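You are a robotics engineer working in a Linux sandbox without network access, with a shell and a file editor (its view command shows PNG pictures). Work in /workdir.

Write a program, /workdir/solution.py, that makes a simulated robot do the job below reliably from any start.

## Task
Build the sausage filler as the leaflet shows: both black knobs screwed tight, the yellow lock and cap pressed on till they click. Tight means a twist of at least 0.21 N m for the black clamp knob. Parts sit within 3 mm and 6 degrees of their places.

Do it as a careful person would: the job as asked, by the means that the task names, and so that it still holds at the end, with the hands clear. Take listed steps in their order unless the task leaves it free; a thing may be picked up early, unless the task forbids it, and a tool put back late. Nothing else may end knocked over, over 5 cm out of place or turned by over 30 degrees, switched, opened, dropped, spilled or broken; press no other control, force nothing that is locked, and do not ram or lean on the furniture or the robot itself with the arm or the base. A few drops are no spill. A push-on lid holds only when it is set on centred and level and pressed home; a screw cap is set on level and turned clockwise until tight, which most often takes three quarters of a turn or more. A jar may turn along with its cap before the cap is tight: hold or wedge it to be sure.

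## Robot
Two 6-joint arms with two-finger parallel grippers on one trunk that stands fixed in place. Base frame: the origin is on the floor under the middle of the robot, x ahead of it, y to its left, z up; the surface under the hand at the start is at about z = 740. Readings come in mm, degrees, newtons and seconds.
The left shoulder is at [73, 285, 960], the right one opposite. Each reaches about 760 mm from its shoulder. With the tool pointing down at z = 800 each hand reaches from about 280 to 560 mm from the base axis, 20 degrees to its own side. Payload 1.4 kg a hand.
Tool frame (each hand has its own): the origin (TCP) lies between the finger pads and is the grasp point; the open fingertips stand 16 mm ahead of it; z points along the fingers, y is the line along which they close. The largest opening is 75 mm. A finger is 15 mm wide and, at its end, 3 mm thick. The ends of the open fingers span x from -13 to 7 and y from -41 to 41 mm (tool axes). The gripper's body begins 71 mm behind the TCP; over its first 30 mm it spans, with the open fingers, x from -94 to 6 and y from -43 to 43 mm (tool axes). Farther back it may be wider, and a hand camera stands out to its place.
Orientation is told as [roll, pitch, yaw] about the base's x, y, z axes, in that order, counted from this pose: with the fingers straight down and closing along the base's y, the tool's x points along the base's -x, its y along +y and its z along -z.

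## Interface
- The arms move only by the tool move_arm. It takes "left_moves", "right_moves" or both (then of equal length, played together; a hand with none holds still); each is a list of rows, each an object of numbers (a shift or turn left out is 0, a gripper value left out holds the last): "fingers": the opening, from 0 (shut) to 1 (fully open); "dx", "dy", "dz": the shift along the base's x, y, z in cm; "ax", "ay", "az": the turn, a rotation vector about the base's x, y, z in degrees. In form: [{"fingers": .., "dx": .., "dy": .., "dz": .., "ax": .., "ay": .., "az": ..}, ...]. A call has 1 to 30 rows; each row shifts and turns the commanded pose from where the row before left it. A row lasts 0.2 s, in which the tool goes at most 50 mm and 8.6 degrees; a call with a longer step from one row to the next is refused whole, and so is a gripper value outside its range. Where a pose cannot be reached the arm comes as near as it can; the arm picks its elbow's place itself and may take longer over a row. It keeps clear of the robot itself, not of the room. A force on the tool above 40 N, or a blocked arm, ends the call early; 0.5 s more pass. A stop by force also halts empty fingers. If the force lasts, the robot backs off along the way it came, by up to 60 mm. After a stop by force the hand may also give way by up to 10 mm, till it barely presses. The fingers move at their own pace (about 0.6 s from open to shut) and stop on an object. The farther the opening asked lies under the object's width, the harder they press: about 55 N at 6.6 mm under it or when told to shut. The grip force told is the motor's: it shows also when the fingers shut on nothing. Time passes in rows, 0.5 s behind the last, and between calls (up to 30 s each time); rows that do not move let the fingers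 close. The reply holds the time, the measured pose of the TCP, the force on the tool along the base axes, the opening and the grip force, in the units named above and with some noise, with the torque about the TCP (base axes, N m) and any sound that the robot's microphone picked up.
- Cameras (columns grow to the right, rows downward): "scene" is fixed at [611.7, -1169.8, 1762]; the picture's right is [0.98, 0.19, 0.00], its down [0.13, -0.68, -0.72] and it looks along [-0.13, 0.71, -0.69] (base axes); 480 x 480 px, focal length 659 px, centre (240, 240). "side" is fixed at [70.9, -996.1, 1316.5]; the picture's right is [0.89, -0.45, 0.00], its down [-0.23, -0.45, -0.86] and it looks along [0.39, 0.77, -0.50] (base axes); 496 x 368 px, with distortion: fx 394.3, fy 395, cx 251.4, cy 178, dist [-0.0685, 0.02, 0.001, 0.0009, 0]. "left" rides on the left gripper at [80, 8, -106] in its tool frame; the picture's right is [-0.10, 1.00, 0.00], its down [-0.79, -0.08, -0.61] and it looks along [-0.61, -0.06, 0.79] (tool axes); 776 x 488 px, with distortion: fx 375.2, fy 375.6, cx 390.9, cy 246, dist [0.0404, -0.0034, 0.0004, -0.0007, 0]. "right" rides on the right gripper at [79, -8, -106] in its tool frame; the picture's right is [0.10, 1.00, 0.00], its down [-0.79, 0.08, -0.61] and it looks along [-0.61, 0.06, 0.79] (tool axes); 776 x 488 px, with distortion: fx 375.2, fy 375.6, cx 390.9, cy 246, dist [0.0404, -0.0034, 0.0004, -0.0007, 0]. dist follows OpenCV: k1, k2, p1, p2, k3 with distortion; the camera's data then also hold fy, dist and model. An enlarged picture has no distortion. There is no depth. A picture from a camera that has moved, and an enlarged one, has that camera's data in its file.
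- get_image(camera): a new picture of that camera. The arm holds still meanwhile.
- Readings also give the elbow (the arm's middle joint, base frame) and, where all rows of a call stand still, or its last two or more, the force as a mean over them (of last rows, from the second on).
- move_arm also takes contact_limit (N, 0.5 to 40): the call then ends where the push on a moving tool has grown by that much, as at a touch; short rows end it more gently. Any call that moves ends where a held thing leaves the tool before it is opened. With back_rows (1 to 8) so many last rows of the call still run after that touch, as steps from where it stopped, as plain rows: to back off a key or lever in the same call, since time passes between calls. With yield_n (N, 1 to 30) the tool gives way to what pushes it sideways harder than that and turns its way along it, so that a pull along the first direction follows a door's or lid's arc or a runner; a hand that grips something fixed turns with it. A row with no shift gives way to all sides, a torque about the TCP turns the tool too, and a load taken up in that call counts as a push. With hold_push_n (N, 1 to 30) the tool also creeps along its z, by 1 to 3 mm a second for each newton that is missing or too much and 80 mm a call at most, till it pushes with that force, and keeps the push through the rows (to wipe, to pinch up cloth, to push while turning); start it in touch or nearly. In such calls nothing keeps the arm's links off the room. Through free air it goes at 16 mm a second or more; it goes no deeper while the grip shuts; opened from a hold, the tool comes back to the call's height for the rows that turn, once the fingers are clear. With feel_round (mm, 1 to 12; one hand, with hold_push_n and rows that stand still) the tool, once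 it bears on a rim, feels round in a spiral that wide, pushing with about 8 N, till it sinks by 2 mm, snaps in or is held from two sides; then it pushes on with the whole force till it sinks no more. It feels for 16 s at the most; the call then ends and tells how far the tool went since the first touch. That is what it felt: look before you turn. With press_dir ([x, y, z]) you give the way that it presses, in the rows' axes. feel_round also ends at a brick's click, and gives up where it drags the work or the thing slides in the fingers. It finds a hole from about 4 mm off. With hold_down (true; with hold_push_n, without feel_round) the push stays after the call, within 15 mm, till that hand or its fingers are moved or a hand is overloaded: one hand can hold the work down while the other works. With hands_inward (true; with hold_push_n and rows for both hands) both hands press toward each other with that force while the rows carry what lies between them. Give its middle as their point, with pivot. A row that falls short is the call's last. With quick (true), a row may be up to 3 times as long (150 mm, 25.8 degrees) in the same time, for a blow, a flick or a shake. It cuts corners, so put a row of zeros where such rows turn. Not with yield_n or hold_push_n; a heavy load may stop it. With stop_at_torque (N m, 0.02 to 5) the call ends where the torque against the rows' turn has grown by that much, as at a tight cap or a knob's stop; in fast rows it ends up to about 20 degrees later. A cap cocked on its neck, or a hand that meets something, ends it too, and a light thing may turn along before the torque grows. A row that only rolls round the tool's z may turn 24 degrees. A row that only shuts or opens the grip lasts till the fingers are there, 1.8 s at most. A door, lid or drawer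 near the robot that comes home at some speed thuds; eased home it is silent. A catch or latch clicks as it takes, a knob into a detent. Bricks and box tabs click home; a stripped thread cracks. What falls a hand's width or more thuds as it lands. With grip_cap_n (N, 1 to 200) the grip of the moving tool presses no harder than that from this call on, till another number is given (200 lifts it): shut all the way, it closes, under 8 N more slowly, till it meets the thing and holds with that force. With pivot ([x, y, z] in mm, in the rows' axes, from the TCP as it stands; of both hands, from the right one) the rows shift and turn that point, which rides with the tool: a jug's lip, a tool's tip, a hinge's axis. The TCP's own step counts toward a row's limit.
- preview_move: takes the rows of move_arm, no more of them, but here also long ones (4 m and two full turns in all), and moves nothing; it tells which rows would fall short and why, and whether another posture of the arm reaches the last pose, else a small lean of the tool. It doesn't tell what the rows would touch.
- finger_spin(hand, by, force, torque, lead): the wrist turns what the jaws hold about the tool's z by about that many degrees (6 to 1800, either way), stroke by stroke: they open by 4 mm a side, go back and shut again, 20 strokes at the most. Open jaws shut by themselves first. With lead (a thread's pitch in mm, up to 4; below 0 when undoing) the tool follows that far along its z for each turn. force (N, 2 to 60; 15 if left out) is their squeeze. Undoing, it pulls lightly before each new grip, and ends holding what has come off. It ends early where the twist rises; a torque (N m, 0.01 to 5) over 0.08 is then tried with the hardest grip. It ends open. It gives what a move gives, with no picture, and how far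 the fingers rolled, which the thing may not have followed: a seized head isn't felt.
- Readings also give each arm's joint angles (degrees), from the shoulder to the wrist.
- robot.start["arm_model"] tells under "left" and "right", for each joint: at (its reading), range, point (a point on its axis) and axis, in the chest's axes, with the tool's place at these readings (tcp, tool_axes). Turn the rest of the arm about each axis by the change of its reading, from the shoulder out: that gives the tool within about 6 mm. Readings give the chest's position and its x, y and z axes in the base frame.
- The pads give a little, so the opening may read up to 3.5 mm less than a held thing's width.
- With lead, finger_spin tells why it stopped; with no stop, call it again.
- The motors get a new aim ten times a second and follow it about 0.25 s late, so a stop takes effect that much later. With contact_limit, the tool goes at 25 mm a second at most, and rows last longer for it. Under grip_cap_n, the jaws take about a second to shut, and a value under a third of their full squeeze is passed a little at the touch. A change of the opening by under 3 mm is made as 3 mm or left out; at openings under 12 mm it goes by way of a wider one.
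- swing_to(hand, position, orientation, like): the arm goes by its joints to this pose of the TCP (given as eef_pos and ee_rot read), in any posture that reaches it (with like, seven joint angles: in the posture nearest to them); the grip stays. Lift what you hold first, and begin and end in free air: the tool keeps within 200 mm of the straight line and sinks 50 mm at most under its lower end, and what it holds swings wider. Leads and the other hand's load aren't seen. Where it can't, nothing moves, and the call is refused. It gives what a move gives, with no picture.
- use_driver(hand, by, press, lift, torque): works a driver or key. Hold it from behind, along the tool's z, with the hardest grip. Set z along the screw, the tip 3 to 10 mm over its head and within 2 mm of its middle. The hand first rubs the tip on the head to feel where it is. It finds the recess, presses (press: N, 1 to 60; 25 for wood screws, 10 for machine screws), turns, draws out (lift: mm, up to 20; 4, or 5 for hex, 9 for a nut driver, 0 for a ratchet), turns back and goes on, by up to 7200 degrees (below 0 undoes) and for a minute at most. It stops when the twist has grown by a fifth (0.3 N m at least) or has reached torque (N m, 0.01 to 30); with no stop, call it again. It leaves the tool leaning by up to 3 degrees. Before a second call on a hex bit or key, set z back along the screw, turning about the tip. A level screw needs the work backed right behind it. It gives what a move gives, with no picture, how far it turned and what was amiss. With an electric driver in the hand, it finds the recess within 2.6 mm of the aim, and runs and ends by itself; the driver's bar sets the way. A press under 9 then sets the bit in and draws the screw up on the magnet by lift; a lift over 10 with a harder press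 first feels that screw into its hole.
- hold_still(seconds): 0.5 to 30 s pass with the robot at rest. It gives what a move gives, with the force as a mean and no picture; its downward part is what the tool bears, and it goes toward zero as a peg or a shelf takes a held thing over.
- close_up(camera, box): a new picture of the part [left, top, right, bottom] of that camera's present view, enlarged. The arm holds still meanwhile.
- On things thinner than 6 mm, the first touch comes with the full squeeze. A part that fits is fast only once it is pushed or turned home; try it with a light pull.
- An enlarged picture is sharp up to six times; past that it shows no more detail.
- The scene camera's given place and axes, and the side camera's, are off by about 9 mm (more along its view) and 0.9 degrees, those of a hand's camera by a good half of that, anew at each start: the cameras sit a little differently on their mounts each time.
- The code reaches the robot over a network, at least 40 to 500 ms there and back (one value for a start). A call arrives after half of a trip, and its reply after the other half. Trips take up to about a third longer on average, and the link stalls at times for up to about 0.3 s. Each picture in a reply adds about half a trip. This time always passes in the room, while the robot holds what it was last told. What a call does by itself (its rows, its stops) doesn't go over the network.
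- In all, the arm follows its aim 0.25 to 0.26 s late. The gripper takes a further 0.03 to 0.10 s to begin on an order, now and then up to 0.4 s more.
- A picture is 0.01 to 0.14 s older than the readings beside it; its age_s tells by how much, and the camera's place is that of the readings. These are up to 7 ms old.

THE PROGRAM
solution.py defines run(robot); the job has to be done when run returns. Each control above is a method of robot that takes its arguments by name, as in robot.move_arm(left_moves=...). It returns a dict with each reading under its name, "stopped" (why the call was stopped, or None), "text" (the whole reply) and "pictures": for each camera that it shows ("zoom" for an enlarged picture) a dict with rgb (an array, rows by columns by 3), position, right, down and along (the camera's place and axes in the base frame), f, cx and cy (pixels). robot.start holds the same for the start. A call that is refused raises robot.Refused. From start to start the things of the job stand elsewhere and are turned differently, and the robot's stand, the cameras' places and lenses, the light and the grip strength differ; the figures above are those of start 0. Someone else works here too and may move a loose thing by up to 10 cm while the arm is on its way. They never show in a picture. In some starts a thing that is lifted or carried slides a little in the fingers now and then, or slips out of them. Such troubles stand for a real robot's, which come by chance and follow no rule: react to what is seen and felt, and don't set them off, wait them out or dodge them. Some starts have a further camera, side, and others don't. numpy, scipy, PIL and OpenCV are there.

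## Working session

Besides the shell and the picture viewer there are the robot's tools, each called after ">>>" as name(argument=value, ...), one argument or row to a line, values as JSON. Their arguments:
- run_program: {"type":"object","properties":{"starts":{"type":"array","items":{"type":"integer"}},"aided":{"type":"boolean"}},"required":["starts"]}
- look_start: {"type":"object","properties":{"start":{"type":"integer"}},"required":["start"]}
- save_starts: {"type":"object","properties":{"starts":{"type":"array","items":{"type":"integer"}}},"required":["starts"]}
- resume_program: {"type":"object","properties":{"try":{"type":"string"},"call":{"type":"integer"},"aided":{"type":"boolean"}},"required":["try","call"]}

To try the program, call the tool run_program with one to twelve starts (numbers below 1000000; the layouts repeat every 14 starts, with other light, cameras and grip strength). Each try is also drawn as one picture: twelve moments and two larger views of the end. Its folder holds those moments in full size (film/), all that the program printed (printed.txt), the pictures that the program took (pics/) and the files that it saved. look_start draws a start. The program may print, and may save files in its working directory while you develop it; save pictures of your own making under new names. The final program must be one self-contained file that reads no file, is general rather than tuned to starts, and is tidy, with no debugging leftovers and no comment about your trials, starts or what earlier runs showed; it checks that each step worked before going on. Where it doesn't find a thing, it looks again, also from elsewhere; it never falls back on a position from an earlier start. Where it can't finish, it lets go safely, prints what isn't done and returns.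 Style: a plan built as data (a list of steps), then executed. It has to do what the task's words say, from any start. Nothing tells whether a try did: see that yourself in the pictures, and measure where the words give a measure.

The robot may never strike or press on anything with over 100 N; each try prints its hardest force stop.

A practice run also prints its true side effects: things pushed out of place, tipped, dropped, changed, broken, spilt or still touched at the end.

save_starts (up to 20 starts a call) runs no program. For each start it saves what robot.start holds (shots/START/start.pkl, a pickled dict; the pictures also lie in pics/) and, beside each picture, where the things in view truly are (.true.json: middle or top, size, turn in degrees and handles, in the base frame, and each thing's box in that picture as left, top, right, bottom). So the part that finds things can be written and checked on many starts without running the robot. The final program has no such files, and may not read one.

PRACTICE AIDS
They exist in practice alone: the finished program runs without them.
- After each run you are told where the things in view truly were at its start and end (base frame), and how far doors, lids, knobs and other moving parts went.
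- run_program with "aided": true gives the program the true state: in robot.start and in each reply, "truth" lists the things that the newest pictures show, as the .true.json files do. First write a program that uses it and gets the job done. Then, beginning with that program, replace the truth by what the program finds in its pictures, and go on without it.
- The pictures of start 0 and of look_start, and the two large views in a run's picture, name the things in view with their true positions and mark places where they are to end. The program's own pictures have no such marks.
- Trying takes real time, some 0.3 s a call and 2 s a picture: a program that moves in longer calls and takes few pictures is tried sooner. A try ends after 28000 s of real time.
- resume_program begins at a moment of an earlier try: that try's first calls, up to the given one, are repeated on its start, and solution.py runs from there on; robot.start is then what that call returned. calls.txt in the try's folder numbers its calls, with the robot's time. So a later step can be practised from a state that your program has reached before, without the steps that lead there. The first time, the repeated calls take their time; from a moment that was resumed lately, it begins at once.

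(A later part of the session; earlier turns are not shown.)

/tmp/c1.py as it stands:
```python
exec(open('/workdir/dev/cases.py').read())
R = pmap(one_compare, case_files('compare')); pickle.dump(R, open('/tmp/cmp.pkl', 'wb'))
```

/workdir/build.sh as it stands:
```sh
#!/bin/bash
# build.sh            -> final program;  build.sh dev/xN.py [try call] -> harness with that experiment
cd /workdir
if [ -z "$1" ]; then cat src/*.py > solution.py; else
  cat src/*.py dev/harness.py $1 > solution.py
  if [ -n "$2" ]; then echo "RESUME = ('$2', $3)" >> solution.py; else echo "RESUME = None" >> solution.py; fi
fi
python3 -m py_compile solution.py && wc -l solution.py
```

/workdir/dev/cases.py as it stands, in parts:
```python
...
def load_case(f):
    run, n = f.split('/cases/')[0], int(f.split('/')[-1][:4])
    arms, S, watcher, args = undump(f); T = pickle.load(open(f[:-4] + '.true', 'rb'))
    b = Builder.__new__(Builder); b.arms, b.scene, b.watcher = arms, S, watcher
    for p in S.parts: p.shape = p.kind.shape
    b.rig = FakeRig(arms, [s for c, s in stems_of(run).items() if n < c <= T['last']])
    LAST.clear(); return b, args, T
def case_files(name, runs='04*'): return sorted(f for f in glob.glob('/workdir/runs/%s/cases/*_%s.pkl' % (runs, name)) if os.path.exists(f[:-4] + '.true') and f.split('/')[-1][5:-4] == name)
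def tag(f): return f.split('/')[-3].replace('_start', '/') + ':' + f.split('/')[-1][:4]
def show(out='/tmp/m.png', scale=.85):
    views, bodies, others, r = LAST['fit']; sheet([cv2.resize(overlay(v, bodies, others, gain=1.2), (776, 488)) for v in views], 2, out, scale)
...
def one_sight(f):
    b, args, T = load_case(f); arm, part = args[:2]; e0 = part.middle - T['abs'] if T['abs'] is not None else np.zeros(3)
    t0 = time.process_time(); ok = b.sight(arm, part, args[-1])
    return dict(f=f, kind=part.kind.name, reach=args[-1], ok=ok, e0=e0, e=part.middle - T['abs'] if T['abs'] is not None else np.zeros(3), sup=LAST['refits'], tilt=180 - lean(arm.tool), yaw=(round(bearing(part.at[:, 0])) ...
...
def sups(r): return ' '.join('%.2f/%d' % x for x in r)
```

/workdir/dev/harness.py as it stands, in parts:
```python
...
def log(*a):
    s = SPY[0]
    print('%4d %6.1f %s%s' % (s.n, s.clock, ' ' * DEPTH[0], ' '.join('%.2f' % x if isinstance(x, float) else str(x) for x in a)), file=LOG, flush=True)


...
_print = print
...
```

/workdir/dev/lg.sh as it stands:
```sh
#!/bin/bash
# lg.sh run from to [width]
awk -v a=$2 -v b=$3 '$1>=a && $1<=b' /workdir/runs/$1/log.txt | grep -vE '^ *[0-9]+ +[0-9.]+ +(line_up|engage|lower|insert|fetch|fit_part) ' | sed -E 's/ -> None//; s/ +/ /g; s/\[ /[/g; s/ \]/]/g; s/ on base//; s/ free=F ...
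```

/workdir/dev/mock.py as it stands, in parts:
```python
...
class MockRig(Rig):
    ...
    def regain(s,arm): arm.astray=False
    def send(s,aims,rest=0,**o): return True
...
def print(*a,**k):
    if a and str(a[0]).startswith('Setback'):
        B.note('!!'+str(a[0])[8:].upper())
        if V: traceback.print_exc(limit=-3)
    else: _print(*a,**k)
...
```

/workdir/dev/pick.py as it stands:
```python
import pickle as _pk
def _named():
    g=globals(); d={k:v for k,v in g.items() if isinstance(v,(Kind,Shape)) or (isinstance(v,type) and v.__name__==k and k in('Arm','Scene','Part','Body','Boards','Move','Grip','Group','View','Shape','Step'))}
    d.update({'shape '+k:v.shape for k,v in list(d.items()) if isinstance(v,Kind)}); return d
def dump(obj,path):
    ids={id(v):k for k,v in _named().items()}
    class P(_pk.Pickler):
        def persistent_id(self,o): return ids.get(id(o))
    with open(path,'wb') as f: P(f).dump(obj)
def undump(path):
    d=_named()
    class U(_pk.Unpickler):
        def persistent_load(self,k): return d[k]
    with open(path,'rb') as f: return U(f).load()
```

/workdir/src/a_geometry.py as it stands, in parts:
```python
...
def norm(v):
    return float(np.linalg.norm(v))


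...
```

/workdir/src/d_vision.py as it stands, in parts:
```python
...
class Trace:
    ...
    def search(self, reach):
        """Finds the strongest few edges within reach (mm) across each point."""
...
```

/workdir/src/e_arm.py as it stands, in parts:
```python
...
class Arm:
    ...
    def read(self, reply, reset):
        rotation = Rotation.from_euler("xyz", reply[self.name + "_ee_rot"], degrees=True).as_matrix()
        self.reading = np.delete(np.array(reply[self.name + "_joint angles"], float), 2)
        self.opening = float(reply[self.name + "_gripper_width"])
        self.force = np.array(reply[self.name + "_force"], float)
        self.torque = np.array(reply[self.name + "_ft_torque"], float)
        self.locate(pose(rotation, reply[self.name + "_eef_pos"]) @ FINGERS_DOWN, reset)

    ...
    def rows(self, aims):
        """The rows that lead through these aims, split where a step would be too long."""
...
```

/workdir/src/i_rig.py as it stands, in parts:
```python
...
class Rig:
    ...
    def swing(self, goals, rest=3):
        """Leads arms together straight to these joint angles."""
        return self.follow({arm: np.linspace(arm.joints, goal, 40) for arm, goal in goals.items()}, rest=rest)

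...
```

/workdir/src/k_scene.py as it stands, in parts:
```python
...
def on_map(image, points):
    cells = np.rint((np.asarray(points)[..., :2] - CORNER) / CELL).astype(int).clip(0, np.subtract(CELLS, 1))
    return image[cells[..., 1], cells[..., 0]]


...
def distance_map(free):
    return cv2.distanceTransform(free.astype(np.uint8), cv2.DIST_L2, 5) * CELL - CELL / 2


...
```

```bash
cd /workdir; awk '$1>=680 && $1<=694 && $2==-1' runs/043_start37/lag.txt | awk '{printf "%s q",$1; for(i=4;i<=9;i++)printf " %.1f",$i; printf " | a-r"; for(i=10;i<=15;i++)printf " %.1f",$i; printf " | mv"; for(i=34;i<=39;i++)printf " %.1f",$i; print ""}'; dev/lg.sh 043_start32 938 960 200 | cut -c1-200; dev/lg.sh 043_start41 778 800 200 | cut -c1-200
```

```text
681 q 32.0 51.2 37.1 81.7 63.9 -67.4 | a-r -0.5 0.9 -0.1 0.6 -0.9 -1.0 | mv -7.9 -2.0 3.8 -1.7 -48.5 -144.8
682 q 32.0 52.5 34.8 83.2 64.0 -67.8 | a-r -0.5 -0.1 2.1 -0.7 -1.1 -0.6 | mv 0.0 0.6 0.0 0.5 -0.2 0.0
683 q 31.9 52.6 36.0 83.5 63.6 -67.7 | a-r -0.4 0.8 0.3 0.4 -0.8 -0.7 | mv 0.0 0.5 0.0 0.6 -0.3 0.0
684 q 31.9 53.7 34.6 82.9 63.3 -67.7 | a-r -0.4 -0.5 1.6 -1.0 -0.8 -0.7 | mv 0.0 0.0 0.0 -0.5 -0.1 0.0
690 q 32.0 52.6 34.7 83.4 63.8 -67.5 | a-r -0.5 -0.3 2.2 -0.9 -0.9 -0.9 | mv -8.1 -2.2 3.1 -1.9 -49.3 -145.0
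691 q 32.0 54.2 32.8 84.9 63.5 -67.9 | a-r -0.5 -0.9 3.4 -0.9 -0.8 -0.5 | mv 0.0 0.4 0.0 0.4 -0.3 0.0
692 q 31.9 53.5 31.3 84.5 63.4 -67.4 | a-r -0.4 -2.2 2.9 0.7 -0.7 -1.0 | mv 0.0 -0.2 0.0 0.2 0.1 0.0
693 q 32.2 55.3 29.6 84.4 60.9 -67.0 | a-r -0.7 -0.4 3.2 1.9 1.9 -1.4 | mv 0.0 1.3 0.0 1.5 0.1 0.0
 938 1948.9 #### checkpoint before step 16 cpu 192
 938 1948.9 do fit_part hand wheel
 938 1948.9 left_at_work fit_part hand wheel
 938 1948.9 bring fit_part hand wheel
 938 1948.9 uncover Kind(name='hand wheel', shape=<<run_path>.Shape object at 0x
 938 1948.9 take hand wheel Move(right tilt 34->34 cost 4.4)
 941 1955.5 ! swing_to {'hand': 'left', 'position': [222.83184358827384, 467.38908084241876, 1028.415656082463], 'orientation': [3.942809952919027, -6.035232853532479, 13.94156411395342], 'like': [-40
 941 1955.5 drive left [-40 -5.1 97.4 81.7 90.5 -25] -> True q [-40 -4 98 81 91 -25] F [5 2 4]
 942 1960 drive right [0 14.8 139.9 -8.3 86.3 -5] -> True q [-0 16 140 -9 86 -5] F [0 -0 3]
 943 1960 sight right hand wheel 16 -> True sup 0.85/256 err [0.3 -1.4 -0.5] est [-50.4 -416.3 6.2] true [-54.7 -417.4 7] tilt 0.0/0 yaw -38.5/141.0
 944 1962.9 glide right [403.6 -293.4 774.2] -> True miss [0.6 1.6 5.9 -0.3 -0.7 0] F [0 -0 3]
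 945 1962.9 sight right hand wheel 5 -> True sup 0.84/229 err [0.1 -2 -1] est [-50.7 -416.9 5.8] true [-54.7 -417.4 7] tilt 0.0/0 yaw -39.2/141.0
 945 1962.9 grasp right hand wheel  40.00
 947 1966.4 settle right [403.9 -293.8 773.8] [0 0 0] 2.00 2 miss [2.6 -0.1 6 -0.9 -0.8 -0] F [4 -0 -3]
 948 1968.8 glide right [403.9 -293.8 757.8] 6 -> True miss [5.5 0.8 0.5 -0.6 -1.4 0.1] F [-4 -1 12]
 951 1973.6 settle right [403.9 -293.8 757.8] [0 0 0] 2.20 3 miss [5.4 0.1 0.7 -0.8 -1.1 0] F [-9 -1 20]
 952 1974.5 ! move_arm {} stopped in row 1 (right hand): the force on the tool passed its limit at 40 N (the readings are from after the stop); the commanded pose is now the measured one
 954 1977.3 sight_held right 6 -> True sup 0.61/211 open 10.1 err [3.5 -3.1 -1.5] tilt 1.1
 954 1977.3 =take -> True opening 10.1
 956 1985.8 ! swing_to {'hand': 'right', 'position': [379.4690289257808, 110.92475406075464, 1011.4498999688944], 'orientation': [-3.7661200790223943, -31.633833146493213, 55.41286592833107], 'like': 
 956 1985.8 drive right [51.6 40.4 46.1 60.5 90.4 -0.2] -> True q [52 40 45 61 91 1] F [-3 -6 -3]
 957 1985.8 sight_held right 8 -> True sup 0.73/204 open 10.1 err [3.7 -0.1 2.5] tilt 0.6
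 959 1994.7 drive left [-8.4 11.7 76.6 75 68.6 -46.2] -> True q [-9 12 76 75 68 -47] F [-7 -0 -4]
 959 1994.7 watch right [0 0 238] 40 left
 779 1598.1 compare left piston [-0 0 237.6] -> True sup 0.61/1112 0.64/216 true [0.2 0.8 148] relerr [0.4 -0.5 0] base [3.3 -2.4 0.6 0.3] tilt 0.8/0 yaw -178.6/90
 779 1598.1 inspect left piston  -> True hue 0.49/51 0.46/39 0.68/22 0.73/22
 779 1598.1 #### checkpoint before step 9 cpu 172
 779 1598.1 do fit_part red bridge
 779 1598.1 left_at_work fit_part red bridge
 779 1598.1 bring fit_part red bridge
 779 1598.1 uncover Kind(name='red bridge', shape=<<run_path>.Shape object at 0x
 779 1598.1 take red bridge Move(right tilt 26->26 cost 4.6)
 781 1608.5 drive left [-40 -5.1 97.4 81.7 90.5 -25] -> True q [-40 -6 98 81 90 -25] F [4 2 2]
 782 1614.3 drive right [-3.3 65.9 40 66.2 65.3 -72.3] -> True q [-4 67 37 67 66 -72] F [-12 2 -0]
 783 1614.3 sight right red bridge 16 -> True sup 0.88/137 err [4.6 -3.5 -1] est [-100.8 -283.8 18] true [-98.8 -282.7 21] tilt 0.0/0 yaw 84.3/-95.0
 784 1617 glide right [614.9 -299.2 786.9] -> True miss [-3.1 -1.2 -4.9 0.3 0.3 -0.3] F [-6 0 2]
 785 1617 sight right red bridge 5 -> True sup 0.91/155 err [5.8 -0.9 -1.9] est [-97.9 -283.6 17] true [-98.8 -282.7 21] tilt 0.0/0 yaw 84.4/-95.0
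 785 1617 grasp right red bridge  40.00
 787 1620.7 settle right [616.1 -296.6 785.9] [0 0 0] 2.00 2 miss [-3.4 -0 -12.8 -0.2 0 -0.6] F [-11 1 1]
 788 1624 glide right [616.1 -296.6 769.9] 6 -> True miss [-4.5 -0.1 -5.3 -0 0.4 0.3] F [15 -2 -1]
 790 1627.2 settle right [616.1 -296.6 769.9] [0 0 0] 2.20 3 miss [-1.7 0.5 0.8 0.2 -0.5 0.3] F [3 -1 2]
 792 1631.4 ! move_arm {} stopped in row 10 (right hand): the force on the tool passed its limit at 40 N (the readings are from after the stop); the commanded pose is now the measured one
 793 1631.4 sight_held right 6 -> True sup 0.90/133 open 43.7 err [21.7 -2.5 9.3] tilt 5.9
 793 1631.4 =take -> True opening 43.7
 795 1638.9 ! swing_to {'hand': 'right', 'position': [405.7571123998625, -62.27092515035472, 1029.6787740407945], 'orientation': [-4.8774682134427145, -29.66797326758368, 67.30865259808776], 'like': [
 795 1638.9 drive right [32.1 19 75.6 65.1 79.4 -27.6] -> True q [33 18 76 66 81 -28] F [8 4 1]
 796 1638.9 sight_held right 8 -> True sup 0.90/134 open 43.7 err [2.5 1.4 -0.2] tilt 1.2
 798 1645.3 drive left [29.1 2.1 86.2 77.6 78.9 45.9] -> True q [29 2 88 76 79 46] F [-5 3 -4]
 798 1645.3 watch right [0 0 238.2] 83 left
 800 1645.3 sight_held right 4 <<run_path>.View object at 0x7ff83b729e50> -> True sup 0.89/129 open 43.7 err [2.6 0.8 -0.4] tilt 1.0
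```

```bash
cd /workdir; cat > dev/x9.py <<'E'
def experiment(b, first):
    np.set_printoptions(precision=1)
    arm, rig = b.arms[0], b.rig
    rig.swing({arm: np.array([0, 20, 80, 60, 90, 0.0])}); rig.regain(arm)
    for name, path in [
        ('wrist, bent elbow, rolled', [[0, 20, 75, w, 58, -85] for w in (74, 80, 83, 85, 87)]),
        ('wrist, bent elbow, plain', [[0, 20, 75, w, 90, 0] for w in (74, 80, 83, 85, 87)]),
        ('wrist, elbow 30, plain', [[0, 45, 30, w, 90, 0] for w in (74, 80, 83, 85, 87)]),
        ('elbow, wrist 60, rolled', [[0, 45, e, 60, 58, -85] for e in (45, 35, 30, 26, 22, 19)]),
        ('wrist, elbow 30, rolled', [[0, 45, 30, w, 58, -85] for w in (74, 80, 83, 85, 87)]),
        ]:
        rig.swing({arm: np.array(path[0], float)}); rig.regain(arm); _print(name)
        for q in path[1:]:
            pv = rig.robot.preview_move(left_moves=arm.rows(np.array([q], float)))['text']
            rig.send({arm: np.array([q], float)}, 3); _print('  ', q, arm.aim - arm.reading, arm.force, arm.astray, pv[:150] if 'short' in pv or 'reach' in pv else '')
        rig.send({arm: np.array([path[0]], float)}, 3); _print('   back', arm.aim - arm.reading)
        rig.regain(arm); _print('   regain', arm.aim - arm.reading)
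E
./build.sh dev/x9.py
```

```text
3098 solution.py
```

>>> run_program(
  starts=[2],
  aided=true,
)

```text
start 2: the program ran to its end; ended at 75 s after 64 calls; force stops 0; side effects: none; picture: runs/045_start2/film.png
truly, at the start (base frame, mm): sausage filler base middle [399.0, -200.0, 841.0], turned 6.0 degrees; filling nozzle middle [223.0, -71.0, 753.0], turned -180.0 degrees; blue sealing ring middle [434.0, 220.0, 756.0], turned -61.0 degrees; filler barrel middle [675.0, -46.0, 795.0], turned 122.0 degrees; piston middle [571.0, 132.0, 829.0], turned 86.0 degrees; red bridge middle [438.0, -487.0, 761.0], turned -120.0 degrees; nylon washer middle [456.0, -364.0, 742.0], turned -70.0 degrees; nylon washer middle [222.0, -260.0, 742.0], turned -176.0 degrees; hand wheel middle [297.0, -608.0, 747.0], turned 117.0 degrees; yellow nozzle lock middle [379.0, 97.0, 746.0], turned 86.0 degrees; black clamp knob middle [209.0, -207.0, 748.0], turned -174.0 degrees; black clamp knob middle [561.0, -263.0, 748.0], turned -161.0 degrees; yellow spindle cap middle [526.0, -366.0, 748.0], turned -60.0 degrees; lock rest middle [290.0, 60.0, 746.0], turned -90.0 degrees; nozzle rest middle [330.0, -30.0, 748.0], turned -90.0 degrees; washer rest middle [290.0, -390.0, 747.0], turned -90.0 degrees
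truly, at the end (base frame, mm): sausage filler base middle [399.0, -200.0, 841.0], turned 6.0 degrees; filling nozzle middle [223.0, -71.0, 753.0], turned -180.0 degrees; blue sealing ring middle [434.0, 220.0, 756.0], turned -61.0 degrees; filler barrel middle [675.0, -46.0, 795.0], turned 122.0 degrees; piston middle [571.0, 132.0, 829.0], turned 86.0 degrees; red bridge middle [438.0, -487.0, 761.0], turned -120.0 degrees; nylon washer middle [456.0, -364.0, 742.0], turned -70.0 degrees; nylon washer middle [222.0, -260.0, 742.0], turned -176.0 degrees; hand wheel middle [297.0, -608.0, 747.0], turned 117.0 degrees; yellow nozzle lock middle [379.0, 97.0, 746.0], turned 86.0 degrees; black clamp knob middle [209.0, -207.0, 748.0], turned -174.0 degrees; black clamp knob middle [561.0, -263.0, 748.0], turned -161.0 degrees; yellow spindle cap middle [526.0, -366.0, 748.0], turned -60.0 degrees; washer rest middle [290.0, -390.0, 747.0], turned -90.0 degrees; bridge rest middle [438.0, -487.0, 748.0], turned -120.0 degrees; seal board middle [434.0, 220.0, 747.0], turned -61.0 degrees
ow is in reach
   [0, 20, 75, 85, 58, -85] [ 0.1  0.2  0.3  0.5 -0.2  0.1] [0.9 0.  0.9] False every row is in reach
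   [0, 20, 75, 87, 58, -85] [ 0.1  0.1  0.3  0.5 -0.2  0.1] [0.4 1.2 0.2] False every row is in reach
   back [-0.   0.2  0.2 -0.8 -0.2 -0. ]
   regain [ 0.1  0.2  0.3 -0.7 -0.2  0. ]
wrist, bent elbow, plain
   [0, 20, 75, 80, 90, 0] [ 0.  -0.  -0.1  0.6 -0.  -0.2] [-1.   0.5 -0.5] False every row is in reach
   [0, 20, 75, 83, 90, 0] [-0.  -0.1 -0.   0.6 -0.  -0.1] [ 0.5 -0.4  0.6] False every row is in reach
   [0, 20, 75, 85, 90, 0] [ 0.1 -0.  -0.1  0.2 -0.  -0.1] [-2.2 -0.4 -1.4] False every row is in reach
   [0, 20, 75, 87, 90, 0] [ 0.  -0.1 -0.   0.2  0.  -0.2] [-2.9 -0.3 -2.7] False every row is in reach
   back [ 0.  -0.1  0.1 -1.1 -0.  -0.2]
   regain [ 0.  -0.1  0.1 -1.1 -0.  -0.2]
wrist, elbow 30, plain
   [0, 45, 30, 80, 90, 0] [-0.  -0.9 -1.   1.3 -0.  -0. ] [11.3  0.5  4. ] False every row is in reach
   [0, 45, 30, 83, 90, 0] [ 0.  -0.3 -0.1  0.2  0.   0. ] [-5.1  0.4 -4.8] False every row is in reach
   [0, 45, 30, 85, 90, 0] [-0.  -0.2 -0.6  1.3 -0.1 -0. ] [2.1 0.7 0. ] False every row is in reach
   [0, 45, 30, 87, 90, 0] [ 0.1 -0.3 -0.5  3.1  0.   0. ] [-7.  -0.4 -5.2] False every row is in reach
   back [ 0.  -0.3 -0.7 -0.2 -0.  -0.1]
   regain [ 0.  -0.  -1.1  0.2  0.   0. ]
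elbow, wrist 60, rolled
   [0, 45, 35, 60, 58, -85] [ 0.  -0.5  1.  -0.1  0.   0. ] [5.7 0.1 3.8] False every row is in reach
   [0, 45, 30, 60, 58, -85] [-0.   0.4  0.2 -0.  -0.1 -0.1] [1.2 0.4 1.4] False every row is in reach
   [0, 45, 26, 60, 58, -85] [ 0.   0.3  0.5 -0.1 -0.  -0. ] [ 2.8 -0.2  2.7] False every row is in reach
   [0, 45, 22, 60, 58, -85] [ 0.   0.6  0.7  0.  -0.   0. ] [-7.3 -0.6 -3.7] False every row is in reach
   [0, 45, 19, 60, 58, -85] [ 0.   0.5 -0.1  0.3 -0.1  0. ] [0.  0.1 0. ] False every row is in reach
   back [0.  1.1 0.1 0.8 0.  0.1]
   regain [ 0.   1.2 -0.2  1.  -0.  -0.1]
wrist, elbow 30, rolled
   [0, 45, 30, 80, 58, -85] [ 0.   0.7  0.2  0.5  0.  -0. ] [-4.7  0.8 -2. ] False every row is in reach
   [0, 45, 30, 83, 58, -85] [-0.   0.4 -0.6  1.   0.   0. ] [-2.1 -0.9 -1.5] False every row is in reach
   [0, 45, 30, 85, 58, -85] [ 0.   0.7 -0.9  1.5  0.  -0. ] [-8.9 -0.8 -5.6] False every row is in reach
   [0, 45, 30, 87, 58, -85] [ 0.   0.2 -0.   2.8  0.   0.1] [ 4.9 -0.3  1.9] False every row is in reach
   back [ 0.   0.4  0.6 -0.8  0.  -0. ]
   regain [ 0.   0.3  0.7 -0.8  0.  -0. ]
calls 64 clock 75 cpu 1
```

```bash
cd /workdir; export OMP_NUM_THREADS=1 OPENBLAS_NUM_THREADS=1; ls -la /tmp/cmp.pkl; pgrep -f c1.py | wc -l; ls runs/04*/cases/*_compare.pkl | wc -l; dev/lg.sh 043_start34 120 142 200 | cut -c1-190 | tail -14; dev/lg.sh 043_start34 636 700 200 | cut -c1-190 | grep -v drive | head -30
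```

```text
-rw-r--r-- 1 agent agent 70913 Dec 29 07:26 /tmp/cmp.pkl
3
652
 127 294.7 MOVED sausage filler base [496.0, -75.0, 841] [468.0, -84.0, 841]
 127 294.7 glide left [399.3 -120.1 828.1] 7 force=[-6.8 0.5 0] -> True miss [-0.2 7.2 -1.3 1.4 0 -2] F [15 -6 0]
 128 297.7 MOVED sausage filler base [468.0, -84.0, 841] [447.0, -99.0, 841]
 128 297.7 glide left [352 -117.1 828.1] 7 force=[-7 0.5 0] -> True miss [-14.9 -1.7 -0.6 -0 2.7 -3.8] F [17 -4 0]
 129 299.8 ! move_arm {} stopped in row 6 (left hand): the held thing left the tool; the commanded pose is now the measured one
 129 299.8 glide left [304.7 -114.2 828.1] 7 force=[-10.6 0.7 0] -> False miss [59 9.4 32.2 -3.9 -8.2 9] F [0 -1 -2]
 130 301.2 glide left [245.8 -123.6 795.9] -> True miss [0.2 0 -0 -0 0 0] F [-1 0 0]
 132 305 glide left [241.7 -81.8 799.8] 8 -> True miss [-1.9 -2.6 1.2 -0.1 0.5 -0.2] F [2 -5 -4]
 135 312.7 ! swing_to {'hand': 'left', 'position': [241.53328043789074, 24.202046313588788, 1020.4506555088436], 'orientation': [-6.911109345203683, -28.82943850491628, -45.5894664619417], '
 135 312.7 drive left [54.6 -3.1 102.2 58.8 84.9 5.9] -> True q [55 -3 103 58 85 6] F [-1 0 -4]
 137 317 drive left [65.3 5.8 89.3 67 97.3 -26.2] -> True q [65 6 90 66 98 -26] F [-1 6 -4]
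 139 320.5 drive left [45.8 -9.5 103.3 63.8 78.2 -22.5] -> True q [46 -10 104 63 79 -22] F [2 -4 5]
 140 320.5 !!!! Setback: the base is not where it was overlook < pull < place_base < do
 140 320.5 back_out
 639 1216.7 compare right red bridge [-0 -0 178.7] -> True sup 0.53/1482 0.79/486 true [0.4 -0.8 174] relerr [0.2 1.1 0.1] base [4.7 -0.4 -0.7 -0.5] tilt 0.5/0 yaw 0.1/179
 639 1216.7 inspect right red bridge  -> True hue 0.44/110 0.37/109 0.51/148 0.43/148
 639 1216.7 #### checkpoint before step 10 cpu 182
 639 1216.7 do fit_part washer
 639 1216.7 left_at_work fit_part washer
 639 1216.7 bring fit_part washer
 639 1216.7 uncover Kind(name='washer', shape=<<run_path>.Shape object at 0x7f92
 639 1216.7 take washer Move(left tilt 26->26 cost 2.1)
 643 1229.7 sight left washer 16 -> False sup 0.38/107 err [1 1.6 -4] est [-7 118.8 2.6] true [-5.1 114.7 6] tilt 0.0/22 yaw -45.0/7.0
 643 1229.7 !!!! Setback: the washer is not where it was take < fetch < bring < fit_part < do
 643 1229.7 back_out
 650 1244 look_round
 674 1278.1 =look_round base err [-0.5 -5.7 0 0 0 -0.6] at [410.6 -62.5] yaw 49 lacks []
 674 1278.1 left_at_work fit_part washer
 674 1278.1 bring fit_part washer
 674 1278.1 uncover Kind(name='washer', shape=<<run_path>.Shape object at 0x7f92
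 674 1278.1 take washer Move(left tilt 26->26 cost 2.1)
 677 1301.6 sight left washer 16 -> False sup 0.34/107 err [1 1.6 -4] est [0.3 118.2 2] true [-5.1 114.7 6] tilt 0.0/22 yaw -45.0/7.0
 677 1301.6 !!!! Setback: the washer is not where it was take < fetch < bring < fit_part < do
 677 1301.6 back_out
 683 1315 look_round
```

```bash
cd /workdir; python3 - <<'E'
import re,glob,numpy as np
from scipy.spatial.transform import Rotation as R
np.set_printoptions(precision=0,suppress=True)
for d in sorted(glob.glob('runs/04[1-3]_*')):
    L=open(d+'/log.txt').read().split('\n')
    t=open(d+'/replies.txt').read()
    rep={int(m[1]):m[4] for m in re.finditer(r'^(\d+) (\w+) (\{.*?\}) (.*?)(?=^\d+ \w+ \{|\Z)', t, re.S|re.M)}
    cur=None
    for l in L:
        if re.match(r'\s*\d+\s+[\d.]+\s+pull ',l): cur=[]
        elif cur is not None and ' glide ' in l and 'force=' in l:
            n=int(l.split()[0]); side=l.split()[3]
            f=np.array(re.search(r'force=\[(.*?)\]',l)[1].split(),float); F=np.array(re.search(r' F \[(.*?)\]',l)[1].split(),float)
            rot=np.array(re.search(side+r'_ee_rot: \[(.*?)\]',rep[n])[1].split(','),float); gw=float(re.search(side+r'_grasp_force: ([-\d.]+)',rep[n])[1])
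            z=-R.from_euler('xyz',rot,degrees=True).as_matrix()[:,2]
            ang=np.degrees(np.arccos(-(z[:2]@f[:2])/np.linalg.norm(z[:2])/(np.linalg.norm(f[:2])+1e-9)))
            cur.append((round(np.linalg.norm(f)),round(np.linalg.norm(F[:2])),round(ang),'-> False' in l,gw))
        elif cur is not None and ('=pull' in l or '!!!!' in l):
            if cur: print(d[5:].replace('_start','/'),'ang',cur[0][2],'grip',cur[0][4],' '.join('%d/%d%s'%(c[0],c[1],'X'*c[3]) for c in cur))
            cur=None
E
```

```text
041/1 ang 13 grip 51.2 8/16 9/17 9/18 9/17
041/1 ang 33 grip 50.6 8/16 11/18 14/1X
041/1 ang 40 grip 50.8 8/13 8/13 8/12 9/13
041/1 ang 2 grip 50.8 8/13 8/14 9/11 8/1X
041/1 ang 71 grip 50.8 8/14 7/11 8/16 9/18 11/16 13/18
041/12 ang 25 grip 55.9 8/13 7/11 5/12 4/12
041/20 ang 28 grip 51.6 8/14 9/13 9/16 8/17
041/3 ang 162 grip 57.4 8/11 7/13 6/14 5/13
041/3 ang 120 grip 57.8 8/22 9/21 10/18 10/19
041/4 ang 38 grip 55.2 8/13 10/1X
041/4 ang 53 grip 55.5 8/15 8/12 9/16 10/16 11/11
041/8 ang 31 grip 50.4 8/13 9/16 11/17 12/14X
041/9 ang 82 grip 59.4 8/17 12/1X
041/9 ang 62 grip 59.0 8/15 11/13 3/16 9/14
043/29 ang 33 grip 50.8 8/14 11/16 13/4X
043/29 ang 61 grip 51.1 8/15 8/14 10/14 8/14 10/18 11/15
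043/29 ang 0 grip 51.4 8/13 9/13 9/12 9/1X
043/29 ang 39 grip 50.7 8/13 7/12 7/13 8/13
043/32 ang 39 grip 55.1 8/13 9/13 10/15 10/1X
043/32 ang 51 grip 55.0 8/18 9/18 10/17 11/19
043/33 ang 177 grip 53.7 8/18 8/16 8/19 9/17
043/33 ang 41 grip 53.7 8/15 7/15 8/1X
043/33 ang 2 grip 54.0 8/12 7/13 6/13 6/15
043/34 ang 31 grip 52.3 8/14 8/0X
043/34 ang 56 grip 52.1 8/15 7/16 7/17 11/1X
043/34 ang 2 grip 51.2 8/15 8/13 8/13 8/12
043/35 ang 92 grip 53.9 8/13 6/15 6/19 10/17
043/35 ang 38 grip 54.1 8/11 6/13 4/11
043/35 ang 34 grip 54.3 8/15 7/16 7/15 7/13
043/36 ang 50 grip 50.6 8/15 10/16 12/2X
043/36 ang 51 grip 49.8 8/14 7/14 7/15 7/16 8/14
043/37 ang 73 grip 59.1 8/18 13/1X
043/37 ang 59 grip 58.5 8/13 6/13 8/14 9/16
043/38 ang 40 grip 51.2 8/14 5/13 3/13 5/0X
043/38 ang 28 grip 51.0 8/15 9/14 9/16 10/16 11/16
043/38 ang 58 grip 51.0 8/16 7/15 7/15 6/15
043/39 ang 139 grip 55.0 8/14 8/14 8/12 8/12
043/41 ang 41 grip 54.0 8/14 9/16 11/2X
043/41 ang 12 grip 53.7 8/14 8/13 9/1X
043/41 ang 23 grip 53.6 8/13 8/12 9/13 9/13
```

```bash
cd /workdir; export OMP_NUM_THREADS=1 OPENBLAS_NUM_THREADS=1; dev/lg.sh 043_start34 700 740 200 | cut -c1-190 | grep -v drive | head -12;  cat > /tmp/a2.py <<'E'
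exec(open('/workdir/dev/cases.py').read())
for f in case_files('sight','043_start34'):
    if int(f.split('/')[-1][:4]) in (642,676):
        b,args,T=load_case(f); p=args[1]; print(on_map(b.scene.wood,p.skin).mean(), on_map(distance_map(~b.scene.wood),p.skin).min())
        r=one_sight(f); print(tag(f),r['ok'],r['e0'],r['e'],sups(r['sup']))
show(scale=1)
E
rm -f /tmp/m.png; python3 /tmp/a2.py
```

```text
 706 1347.7 =look_round base err [1.8 0 0 0 0 -0.3] at [413 -56.8] yaw 50 lacks []
 706 1347.7 left_at_work fit_part washer
 706 1347.7 bring fit_part washer
 706 1347.7 uncover Kind(name='washer', shape=<<run_path>.Shape object at 0x7f92
 706 1347.7 take washer Move(left tilt 26->26 cost 2.1)
 709 1371.7 sight left washer 16 -> True sup 0.96/103 err [-0.1 -2.6 0.3] est [-9 114.4 6.3] true [-5.1 114.7 6] tilt 21.8/22 yaw -41.7/7.0
 709 1371.7 =take -> False opening 38.0
 709 1371.7 take washer Move(left tilt 18->18 cost 2.2)
 711 1375.6 sight left washer 16 -> True sup 0.95/108 err [-0.5 -3.8 1] est [-54.7 168 3] true [-49.4 169 2] tilt 0.0/0 yaw -71.6/12.0
 712 1377.9 glide left [248.8 12.1 774.1] -> True miss [0.4 0.3 0 -0.1 0 0.1] F [1 1 3]
 713 1377.9 sight left washer 5 -> True sup 0.99/106 err [-1.7 -4.1 0.4] est [-55.6 168.7 2.4] true [-49.4 169 2] tilt 0.0/0 yaw -71.6/12.0
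 713 1377.9 grasp left washer  40.00
0.1875 -2.0
043/34:0642 False [ 1.   1.6 -4. ] [ 1.   1.6 -4. ] 0.38/107
0.1875 -2.0
043/34:0676 False [ 1.   1.6 -4. ] [ 1.   1.6 -4. ] 0.34/107
```

View /tmp/m.png

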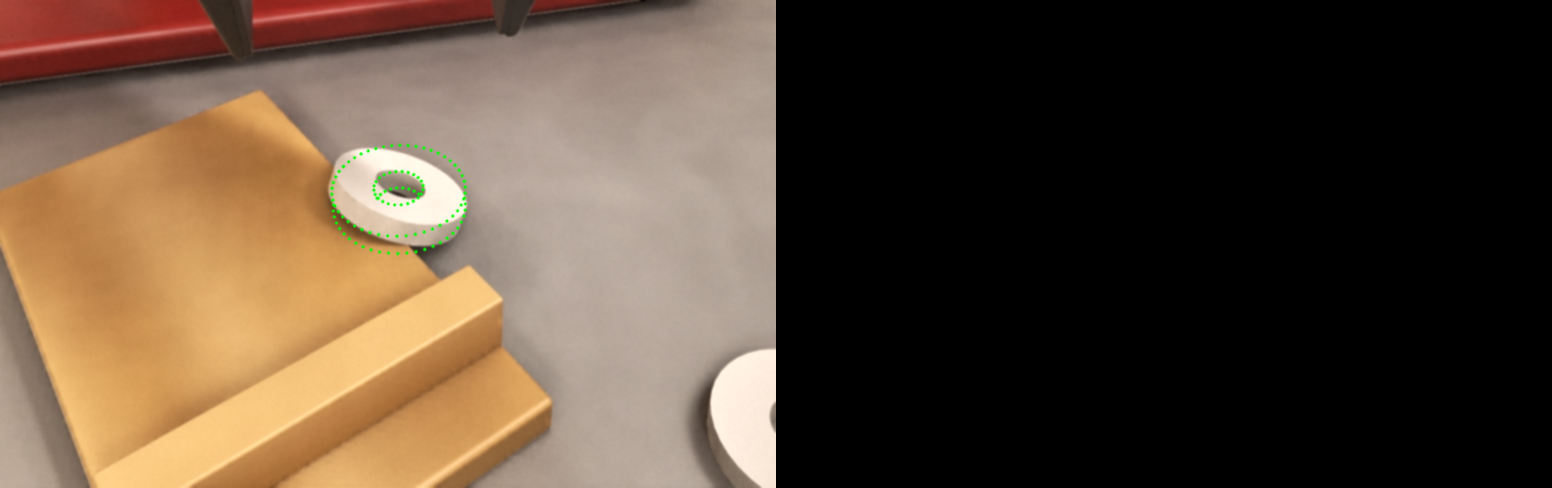

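```bash
cd /workdir; dev/lg.sh 043_start41 255 540 230 | grep -E "compare|stir|engage|watch|take|!!!!|dip" | sed -E 's/compare (left|right) yellow lock \[[^]]*\]( None)? -> /cmp /; s/base \[[^]]*\]//; s/stir [a-z]* \[[^]]*\]/stir/; s/ dq.*F/ F/' | cut -c1-150 | head -64
```

```text
 255 603.5 dip miss [-2.2 2.4 -5.7 1 0.8 0.1] F [-2 -1 4]
 256 610 stir offset [-2.2 0.6 3.8 -0.3 -0.4 0.2] F [-3 -1 8]
 257 611.5 dip miss [-1 0.1 -2.9 0.2 0.3 -0.1] F [-2 -1 5]
 258 614 dip miss [-0.5 -1.5 0.9 -0.2 -0.1 -0.1] F [2 -4 -4]
 262 614 cmp True sup 0.70/525 0.76/178 true [0.5 -59.6 76] relerr [-1.6 -0.7 1.6]  tilt 1.3/1 yaw 0.3/0
 268 626.1 dip miss [0.2 1.2 -4 0.3 0 0.3] F [-1 0 4]
 269 632.8 stir offset [-1.8 0.7 4.1 -0.3 -0.4 0.1] F [-4 -1 8]
 270 634.5 dip miss [-1.1 0.3 -3.3 0.3 0.3 -0.1] F [-6 3 5]
 271 637 dip miss [-1.6 -0.4 -5.7 0.4 0.3 -0.1] F [0 -2 -4]
 276 638.8 cmp True sup 0.70/497 0.84/176 true [1.4 -59.1 74] relerr [-1.3 -0.6 1.2]  tilt 0.6/0 yaw -0.0/0
 279 646.7 dip miss [-2.4 2.8 -6.5 1 0.9 0.1] F [-3 2 3]
 280 653.1 stir offset [0.4 0.5 4.8 0 0.1 -0.3] F [-1 -2 6]
 281 654.8 dip miss [-1.2 0.6 -3.8 0.4 0.4 -0.1] F [-3 0 5]
 282 657.3 dip miss [-0.3 -0.5 -2.4 -0 0.1 -0] F [3 -3 -5]
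 284 662.5 watch left [0 -59 66.6] 7 right
 288 662.5 cmp True sup 0.71/639 0.81/184 true [0.5 -59.6 75] relerr [-1.7 -0.2 1]  tilt 1.3/1 yaw -0.8/-1
 289 667 dip miss [-1.2 1.2 -6.4 0.5 0.5 0] F [-4 3 5]
 290 673.5 stir offset [-0.4 0.8 4.9 -0.5 0 0.1] F [-2 -1 6]
 291 675.2 dip miss [-1.5 0.3 -3.9 0.3 0.4 0] F [-4 2 6]
 292 677.7 dip miss [-0.4 -2.1 1.9 -0.4 -0.4 -0.1] F [2 -3 -4]
 297 679.2 cmp True sup 0.71/644 0.82/182 true [1 -60.5 76] relerr [-1.4 0 1.6]  tilt 1.5/1 yaw -0.3/0
 303 691.6 dip miss [-1.2 0.3 -3.5 0.1 0.5 -0.5] F [-6 6 5]
 304 698.1 stir offset [-1.1 0.7 4.2 -0.5 -0.2 -0] F [-1 -1 8]
 305 699.8 dip miss [-1.4 0.3 -3.4 0.3 0.3 -0.1] F [-4 -0 5]
 306 702.3 dip miss [0.2 -2.4 4.3 -0.5 -0.6 0.2] F [2 -4 -5]
 314 708.3 cmp True sup 0.69/652 0.86/176 true [0.5 -59.6 77] relerr [-1.4 -0.7 1.1]  tilt 1.1/1 yaw -0.5/0
 320 720.3 dip miss [-0.7 1.2 -5.9 0.7 0.2 -0.4] F [-4 3 5]
 321 726.8 stir offset [-0.8 0.5 4.8 0.1 -0.3 0.1] F [-4 -1 8]
 322 728.5 dip miss [-1.6 0.4 -3.5 0.3 0.5 -0.2] F [-6 5 7]
 323 731 dip miss [0.6 -1.9 4.3 -0.4 -0.5 0.2] F [2 -6 -6]
 328 732.5 cmp True sup 0.72/642 0.85/180 true [2.8 -59.5 74] relerr [-2.1 -0.2 1.6]  tilt 0.5/0 yaw 0.1/0
 334 745 dip miss [-1.5 3.1 -6.3 1.1 0.9 0.1] F [-1 0 6]
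 335 751.5 stir offset [-1.3 0.6 4.4 -0.2 -0.1 -0.2] F [-3 -0 8]
 336 753.3 dip miss [-1 0.3 -3.6 0.3 0.3 -0.2] F [-3 -0 6]
 337 755.9 dip miss [0.2 -1.9 3.6 -0.5 -0.6 0.2] F [2 -5 -5]
 340 762.8 watch left [0 -59 66.6] 7 right
 344 762.8 cmp True sup 0.69/487 0.87/180 true [2.4 -60.9 76] relerr [-1 -0.2 1.6]  tilt 0.8/1 yaw -0.3/0
 350 775 dip miss [-1.1 1.1 -5.5 0.4 0.6 0.1] F [-4 4 7]
 351 781.5 stir offset [-1 0.3 4.2 -0.2 -0.4 -0] F [-4 0 9]
 352 783.2 dip miss [-1 0.2 -3.2 0.3 0.3 -0.1] F [-7 3 7]
 353 785.7 dip miss [0.5 -1.9 5.1 -0.5 -0.8 0.4] F [2 -5 -5]
 358 787.2 cmp True sup 0.67/482 0.85/182 true [2.8 -59.5 76] relerr [-1.7 -0.7 0.8]  tilt 0.6/1 yaw -0.3/0
 361 794.9 dip miss [-1.4 2.2 -5.4 0.9 0.8 0.1] F [-3 1 7]
 362 801.4 stir offset [-0.7 0.6 4.2 -0.1 -0.2 -0.1] F [-4 0 9]
 363 803.1 dip miss [-1.2 0.4 -3.5 0.3 0.3 -0.1] F [-5 2 7]
 364 805.6 dip miss [0.7 -1.5 5.3 -0.5 -0.5 -0] F [2 -5 -6]
 369 807.1 cmp True sup 0.69/479 0.86/188 true [2.8 -59.5 74] relerr [-1.4 -0.3 1.2]  tilt 0.5/1 yaw 0.2/0
 375 819.7 dip miss [-1.6 2.9 -6.6 1 0.9 0.1] F [-2 3 5]
 376 826.2 stir offset [-1.8 0.6 4.6 -0.5 -0.5 -0.2] F [-4 0 8]
 377 827.9 dip miss [-1.3 0.6 -3.4 0.3 0.4 -0.1] F [-6 2 8]
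 378 830.5 dip miss [0.4 -2.4 5.1 -0.6 -0.6 -0] F [2 -4 -5]
 385 835 cmp True sup 0.68/455 0.88/182 true [0 -58.7 73] relerr [-0.7 -0.5 1.4]  tilt 0.5/1 yaw -0.9/-1
 391 847.3 dip miss [-0.9 1.5 -5.8 0.5 0.7 -0.4] F [-4 4 7]
 392 853.8 stir offset [-0.9 0.5 3.8 -0 -0.7 -0.1] F [-5 0 10]
 393 855.3 dip miss [-1.1 0.4 -2.7 0.2 0.3 -0.2] F [-8 4 9]
 394 857.8 dip miss [0.8 -2 5.2 -0.5 -0.7 0.2] F [1 -3 -4]
 400 869.1 watch left [0 -59 66.6] 7 right
 404 869.1 cmp True sup 0.70/514 0.81/92 true [0.5 -59.6 74] relerr [0.4 0.4 1.6]  tilt 0.2/1 yaw -0.4/0
 410 881.6 dip miss [-0.7 1.7 -5.4 0.5 0.4 0.1] F [-5 5 7]
 411 888 stir offset [-0.3 0.6 4.2 -0.3 -0.9 0.4] F [-6 2 11]
 412 889.8 dip miss [-1.4 0.1 -3.4 0.2 0.3 0] F [-8 4 7]
 413 892.2 dip miss [-1 -2.2 -1.3 0.1 -0.2 0] F [1 -3 -3]
 420 897.1 cmp True sup 0.69/513 0.84/102 true [-1.2 -60.6 75] relerr [-0.3 0.1 0.7]  tilt 1.3/1 yaw -0.7/-1
 422 903 dip miss [-0.7 1.1 -5.4 0.5 0.5 -0.1] F [-4 3 8]
```

```bash
cd /workdir; python3 - <<'E'
import re,glob,numpy as np
from collections import defaultdict
D=defaultdict(list)
for d in sorted(glob.glob('runs/04[1-3]_*')):
    part=None; rel=0
    for l in open(d+'/log.txt'):
        m=re.search(r'compare (?:left|right) (.*?) \[.*relerr \[(.*?)\]',l)
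        if m: part=m[1]; rel=float(m[2].split()[2])
        m=re.search(r' (stir|=engage) .*offset \[(.*?)\]',l)
        if m and part:
            o=np.array(m[2].split(),float); D[part,m[1]].append((round(o[2],1),round(o[2]-rel,1),d[5:].replace('_start','/')))
for k in sorted(D):
    if k[0] in ('yellow lock','yellow cap','barrel','black knob','hand wheel','washer'):
        v=sorted(D[k],key=lambda x:x[1]); print(k,len(v),'est/true',' '.join('%g/%g'%x[:2] for x in (v if len(v)<36 else v[::len(v)//24])))
E
grep -n "LOCK" src/c_parts.py
```

```text
('barrel', '=engage') 14 est/true -1.8/-1.9 -0.9/-1 -1/-0.6 -1.1/-0.3 -0.3/-0.2 -0.5/-0.1 -0.1/0 0.2/0 2.5/2.5 3/3.3 3.3/3.3 2.8/3.3 3.5/4 4.4/4.6
('barrel', 'stir') 8 est/true -1.8/-1.9 -1.3/-1.3 -0.9/-1 -1/-0.6 -1.1/-0.3 -0.3/-0.2 -0.5/-0.1 -0.1/0
('black knob', '=engage') 20 est/true 5.1/3.9 6.2/4.2 6.4/4.6 6.2/4.7 6.8/5 6.9/5.5 9.5/7.3 9.3/7.6 9.2/7.6 10.6/8.7 11/9.2 11.6/9.4 11.6/9.7 12.2/9.8 12.2/10.3 12.6/10.9 13.2/11.2 12.9/11.6 13.6/12 15.4/13.4
('black knob', 'stir') 9 est/true 5.1/3.9 6.2/4.2 6.4/4.6 6.2/4.7 6.8/5 6.9/5.5 9.5/7.3 11.6/9.4 19.9/17.6
('hand wheel', '=engage') 28 est/true 2.2/0.2 0.5/0.4 1.3/0.5 1.6/1.2 1.2/1.2 8.5/6.5 6.9/7.5 11.5/11.2 11.8/11.5 12.3/11.8 12.3/11.9 12.1/11.9 12.2/12 12.2/12.3 12.3/12.4 13.6/12.9 14.2/13.9 14.1/14.4 15.2/15.1 17.5/16.3 17.3/16.7 19/17.1 17.9/17.5 18.4/18.2 19/18.7 19.3/18.8 19.6/20.1 21.8/21.6
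('hand wheel', 'stir') 17 est/true 1.6/-0.3 2.2/0.2 0.5/0.4 1.3/0.5 1.6/1.2 1.2/1.2 4.1/2.8 5.1/3.8 6.9/7.5 11.5/11.2 12.3/11.8 12.1/11.9 12.2/12 12.3/12.4 13.6/12.9 14.2/13.9 14.1/14.4
('washer', '=engage') 22 est/true 9.1/8.7 8.5/8.8 9.2/8.9 9.3/9.4 10/9.6 9.4/9.9 10.5/10 10.4/10.7 11.5/12.4 14.9/15.1 15.8/15.4 16.3/15.7 15.4/16.1 16.3/16.6 16.9/16.7 17.2/17.4 17.9/17.4 17.9/17.9 18.5/18.3 19.2/19.1 19.6/19.4 20.2/21.1
('washer', 'stir') 14 est/true 9.1/8.7 8.5/8.8 9.2/8.9 9.3/9.4 10/9.6 9.4/9.9 10.5/10 11.5/12.4 21.6/21.8 23.2/22.9 22.4/23 23.4/23.2 23.4/23.6 23.6/23.6
('yellow cap', '=engage') 9 est/true -0.4/0.2 0.1/1 2.9/3.5 4/3.9 4.3/4.9 5.3/5.1 6/6.8 6.9/7.1 7.6/7.5
('yellow cap', 'stir') 2 est/true -0.4/0.2 0.1/1
('yellow lock', '=engage') 18 est/true -0.5/-1.1 0.4/-0.8 -0.1/-0.6 0.2/-0.5 0.8/-0.3 2.1/0.2 0.7/0.3 0.8/0.4 1.4/0.5 0.5/0.6 1.3/0.8 1.7/1.6 1.8/1.8 2.5/2.3 3/2.5 3.1/2.8 2.8/9.1 3.1/11.7
('yellow lock', 'stir') 33 est/true -0.5/-1.1 0.4/-0.8 -0.1/-0.6 0.2/-0.5 0.8/-0.3 2.1/0.2 0.7/0.3 0.8/0.4 1.4/0.5 0.5/0.6 1.3/0.8 1.7/1.6 1.8/1.8 3.8/2.1 2.5/2.3 3.8/2.4 4.1/2.5 4.2/2.6 4.2/2.6 4.2/2.6 3.9/2.6 4.4/2.8 4.2/3.4 4.6/3.4 4.1/3.4 4.8/3.6 4.8/3.7 4.9/3.9 4.4/4.8 6.2/5.1 6/5.3 5.2/5.8 8.2/5.8
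8:NOZZLE_SEAT, LOCK_SEAT = shift(0, -56.5, 34) @ turn("x", 90), shift(0, -58.95, SOCKET_TOP)
230:LOCK = Kind("yellow lock", lock_shape(), "yellow", shift(0, 6.5, 6.45) @ turn("x", 90), spins(24), spins(2),
249:KINDS = (BRIDGE, RING, WHEEL, BARREL, PISTON, LOCK, KNOB, CAP, NOZZLE, WASHER)
```

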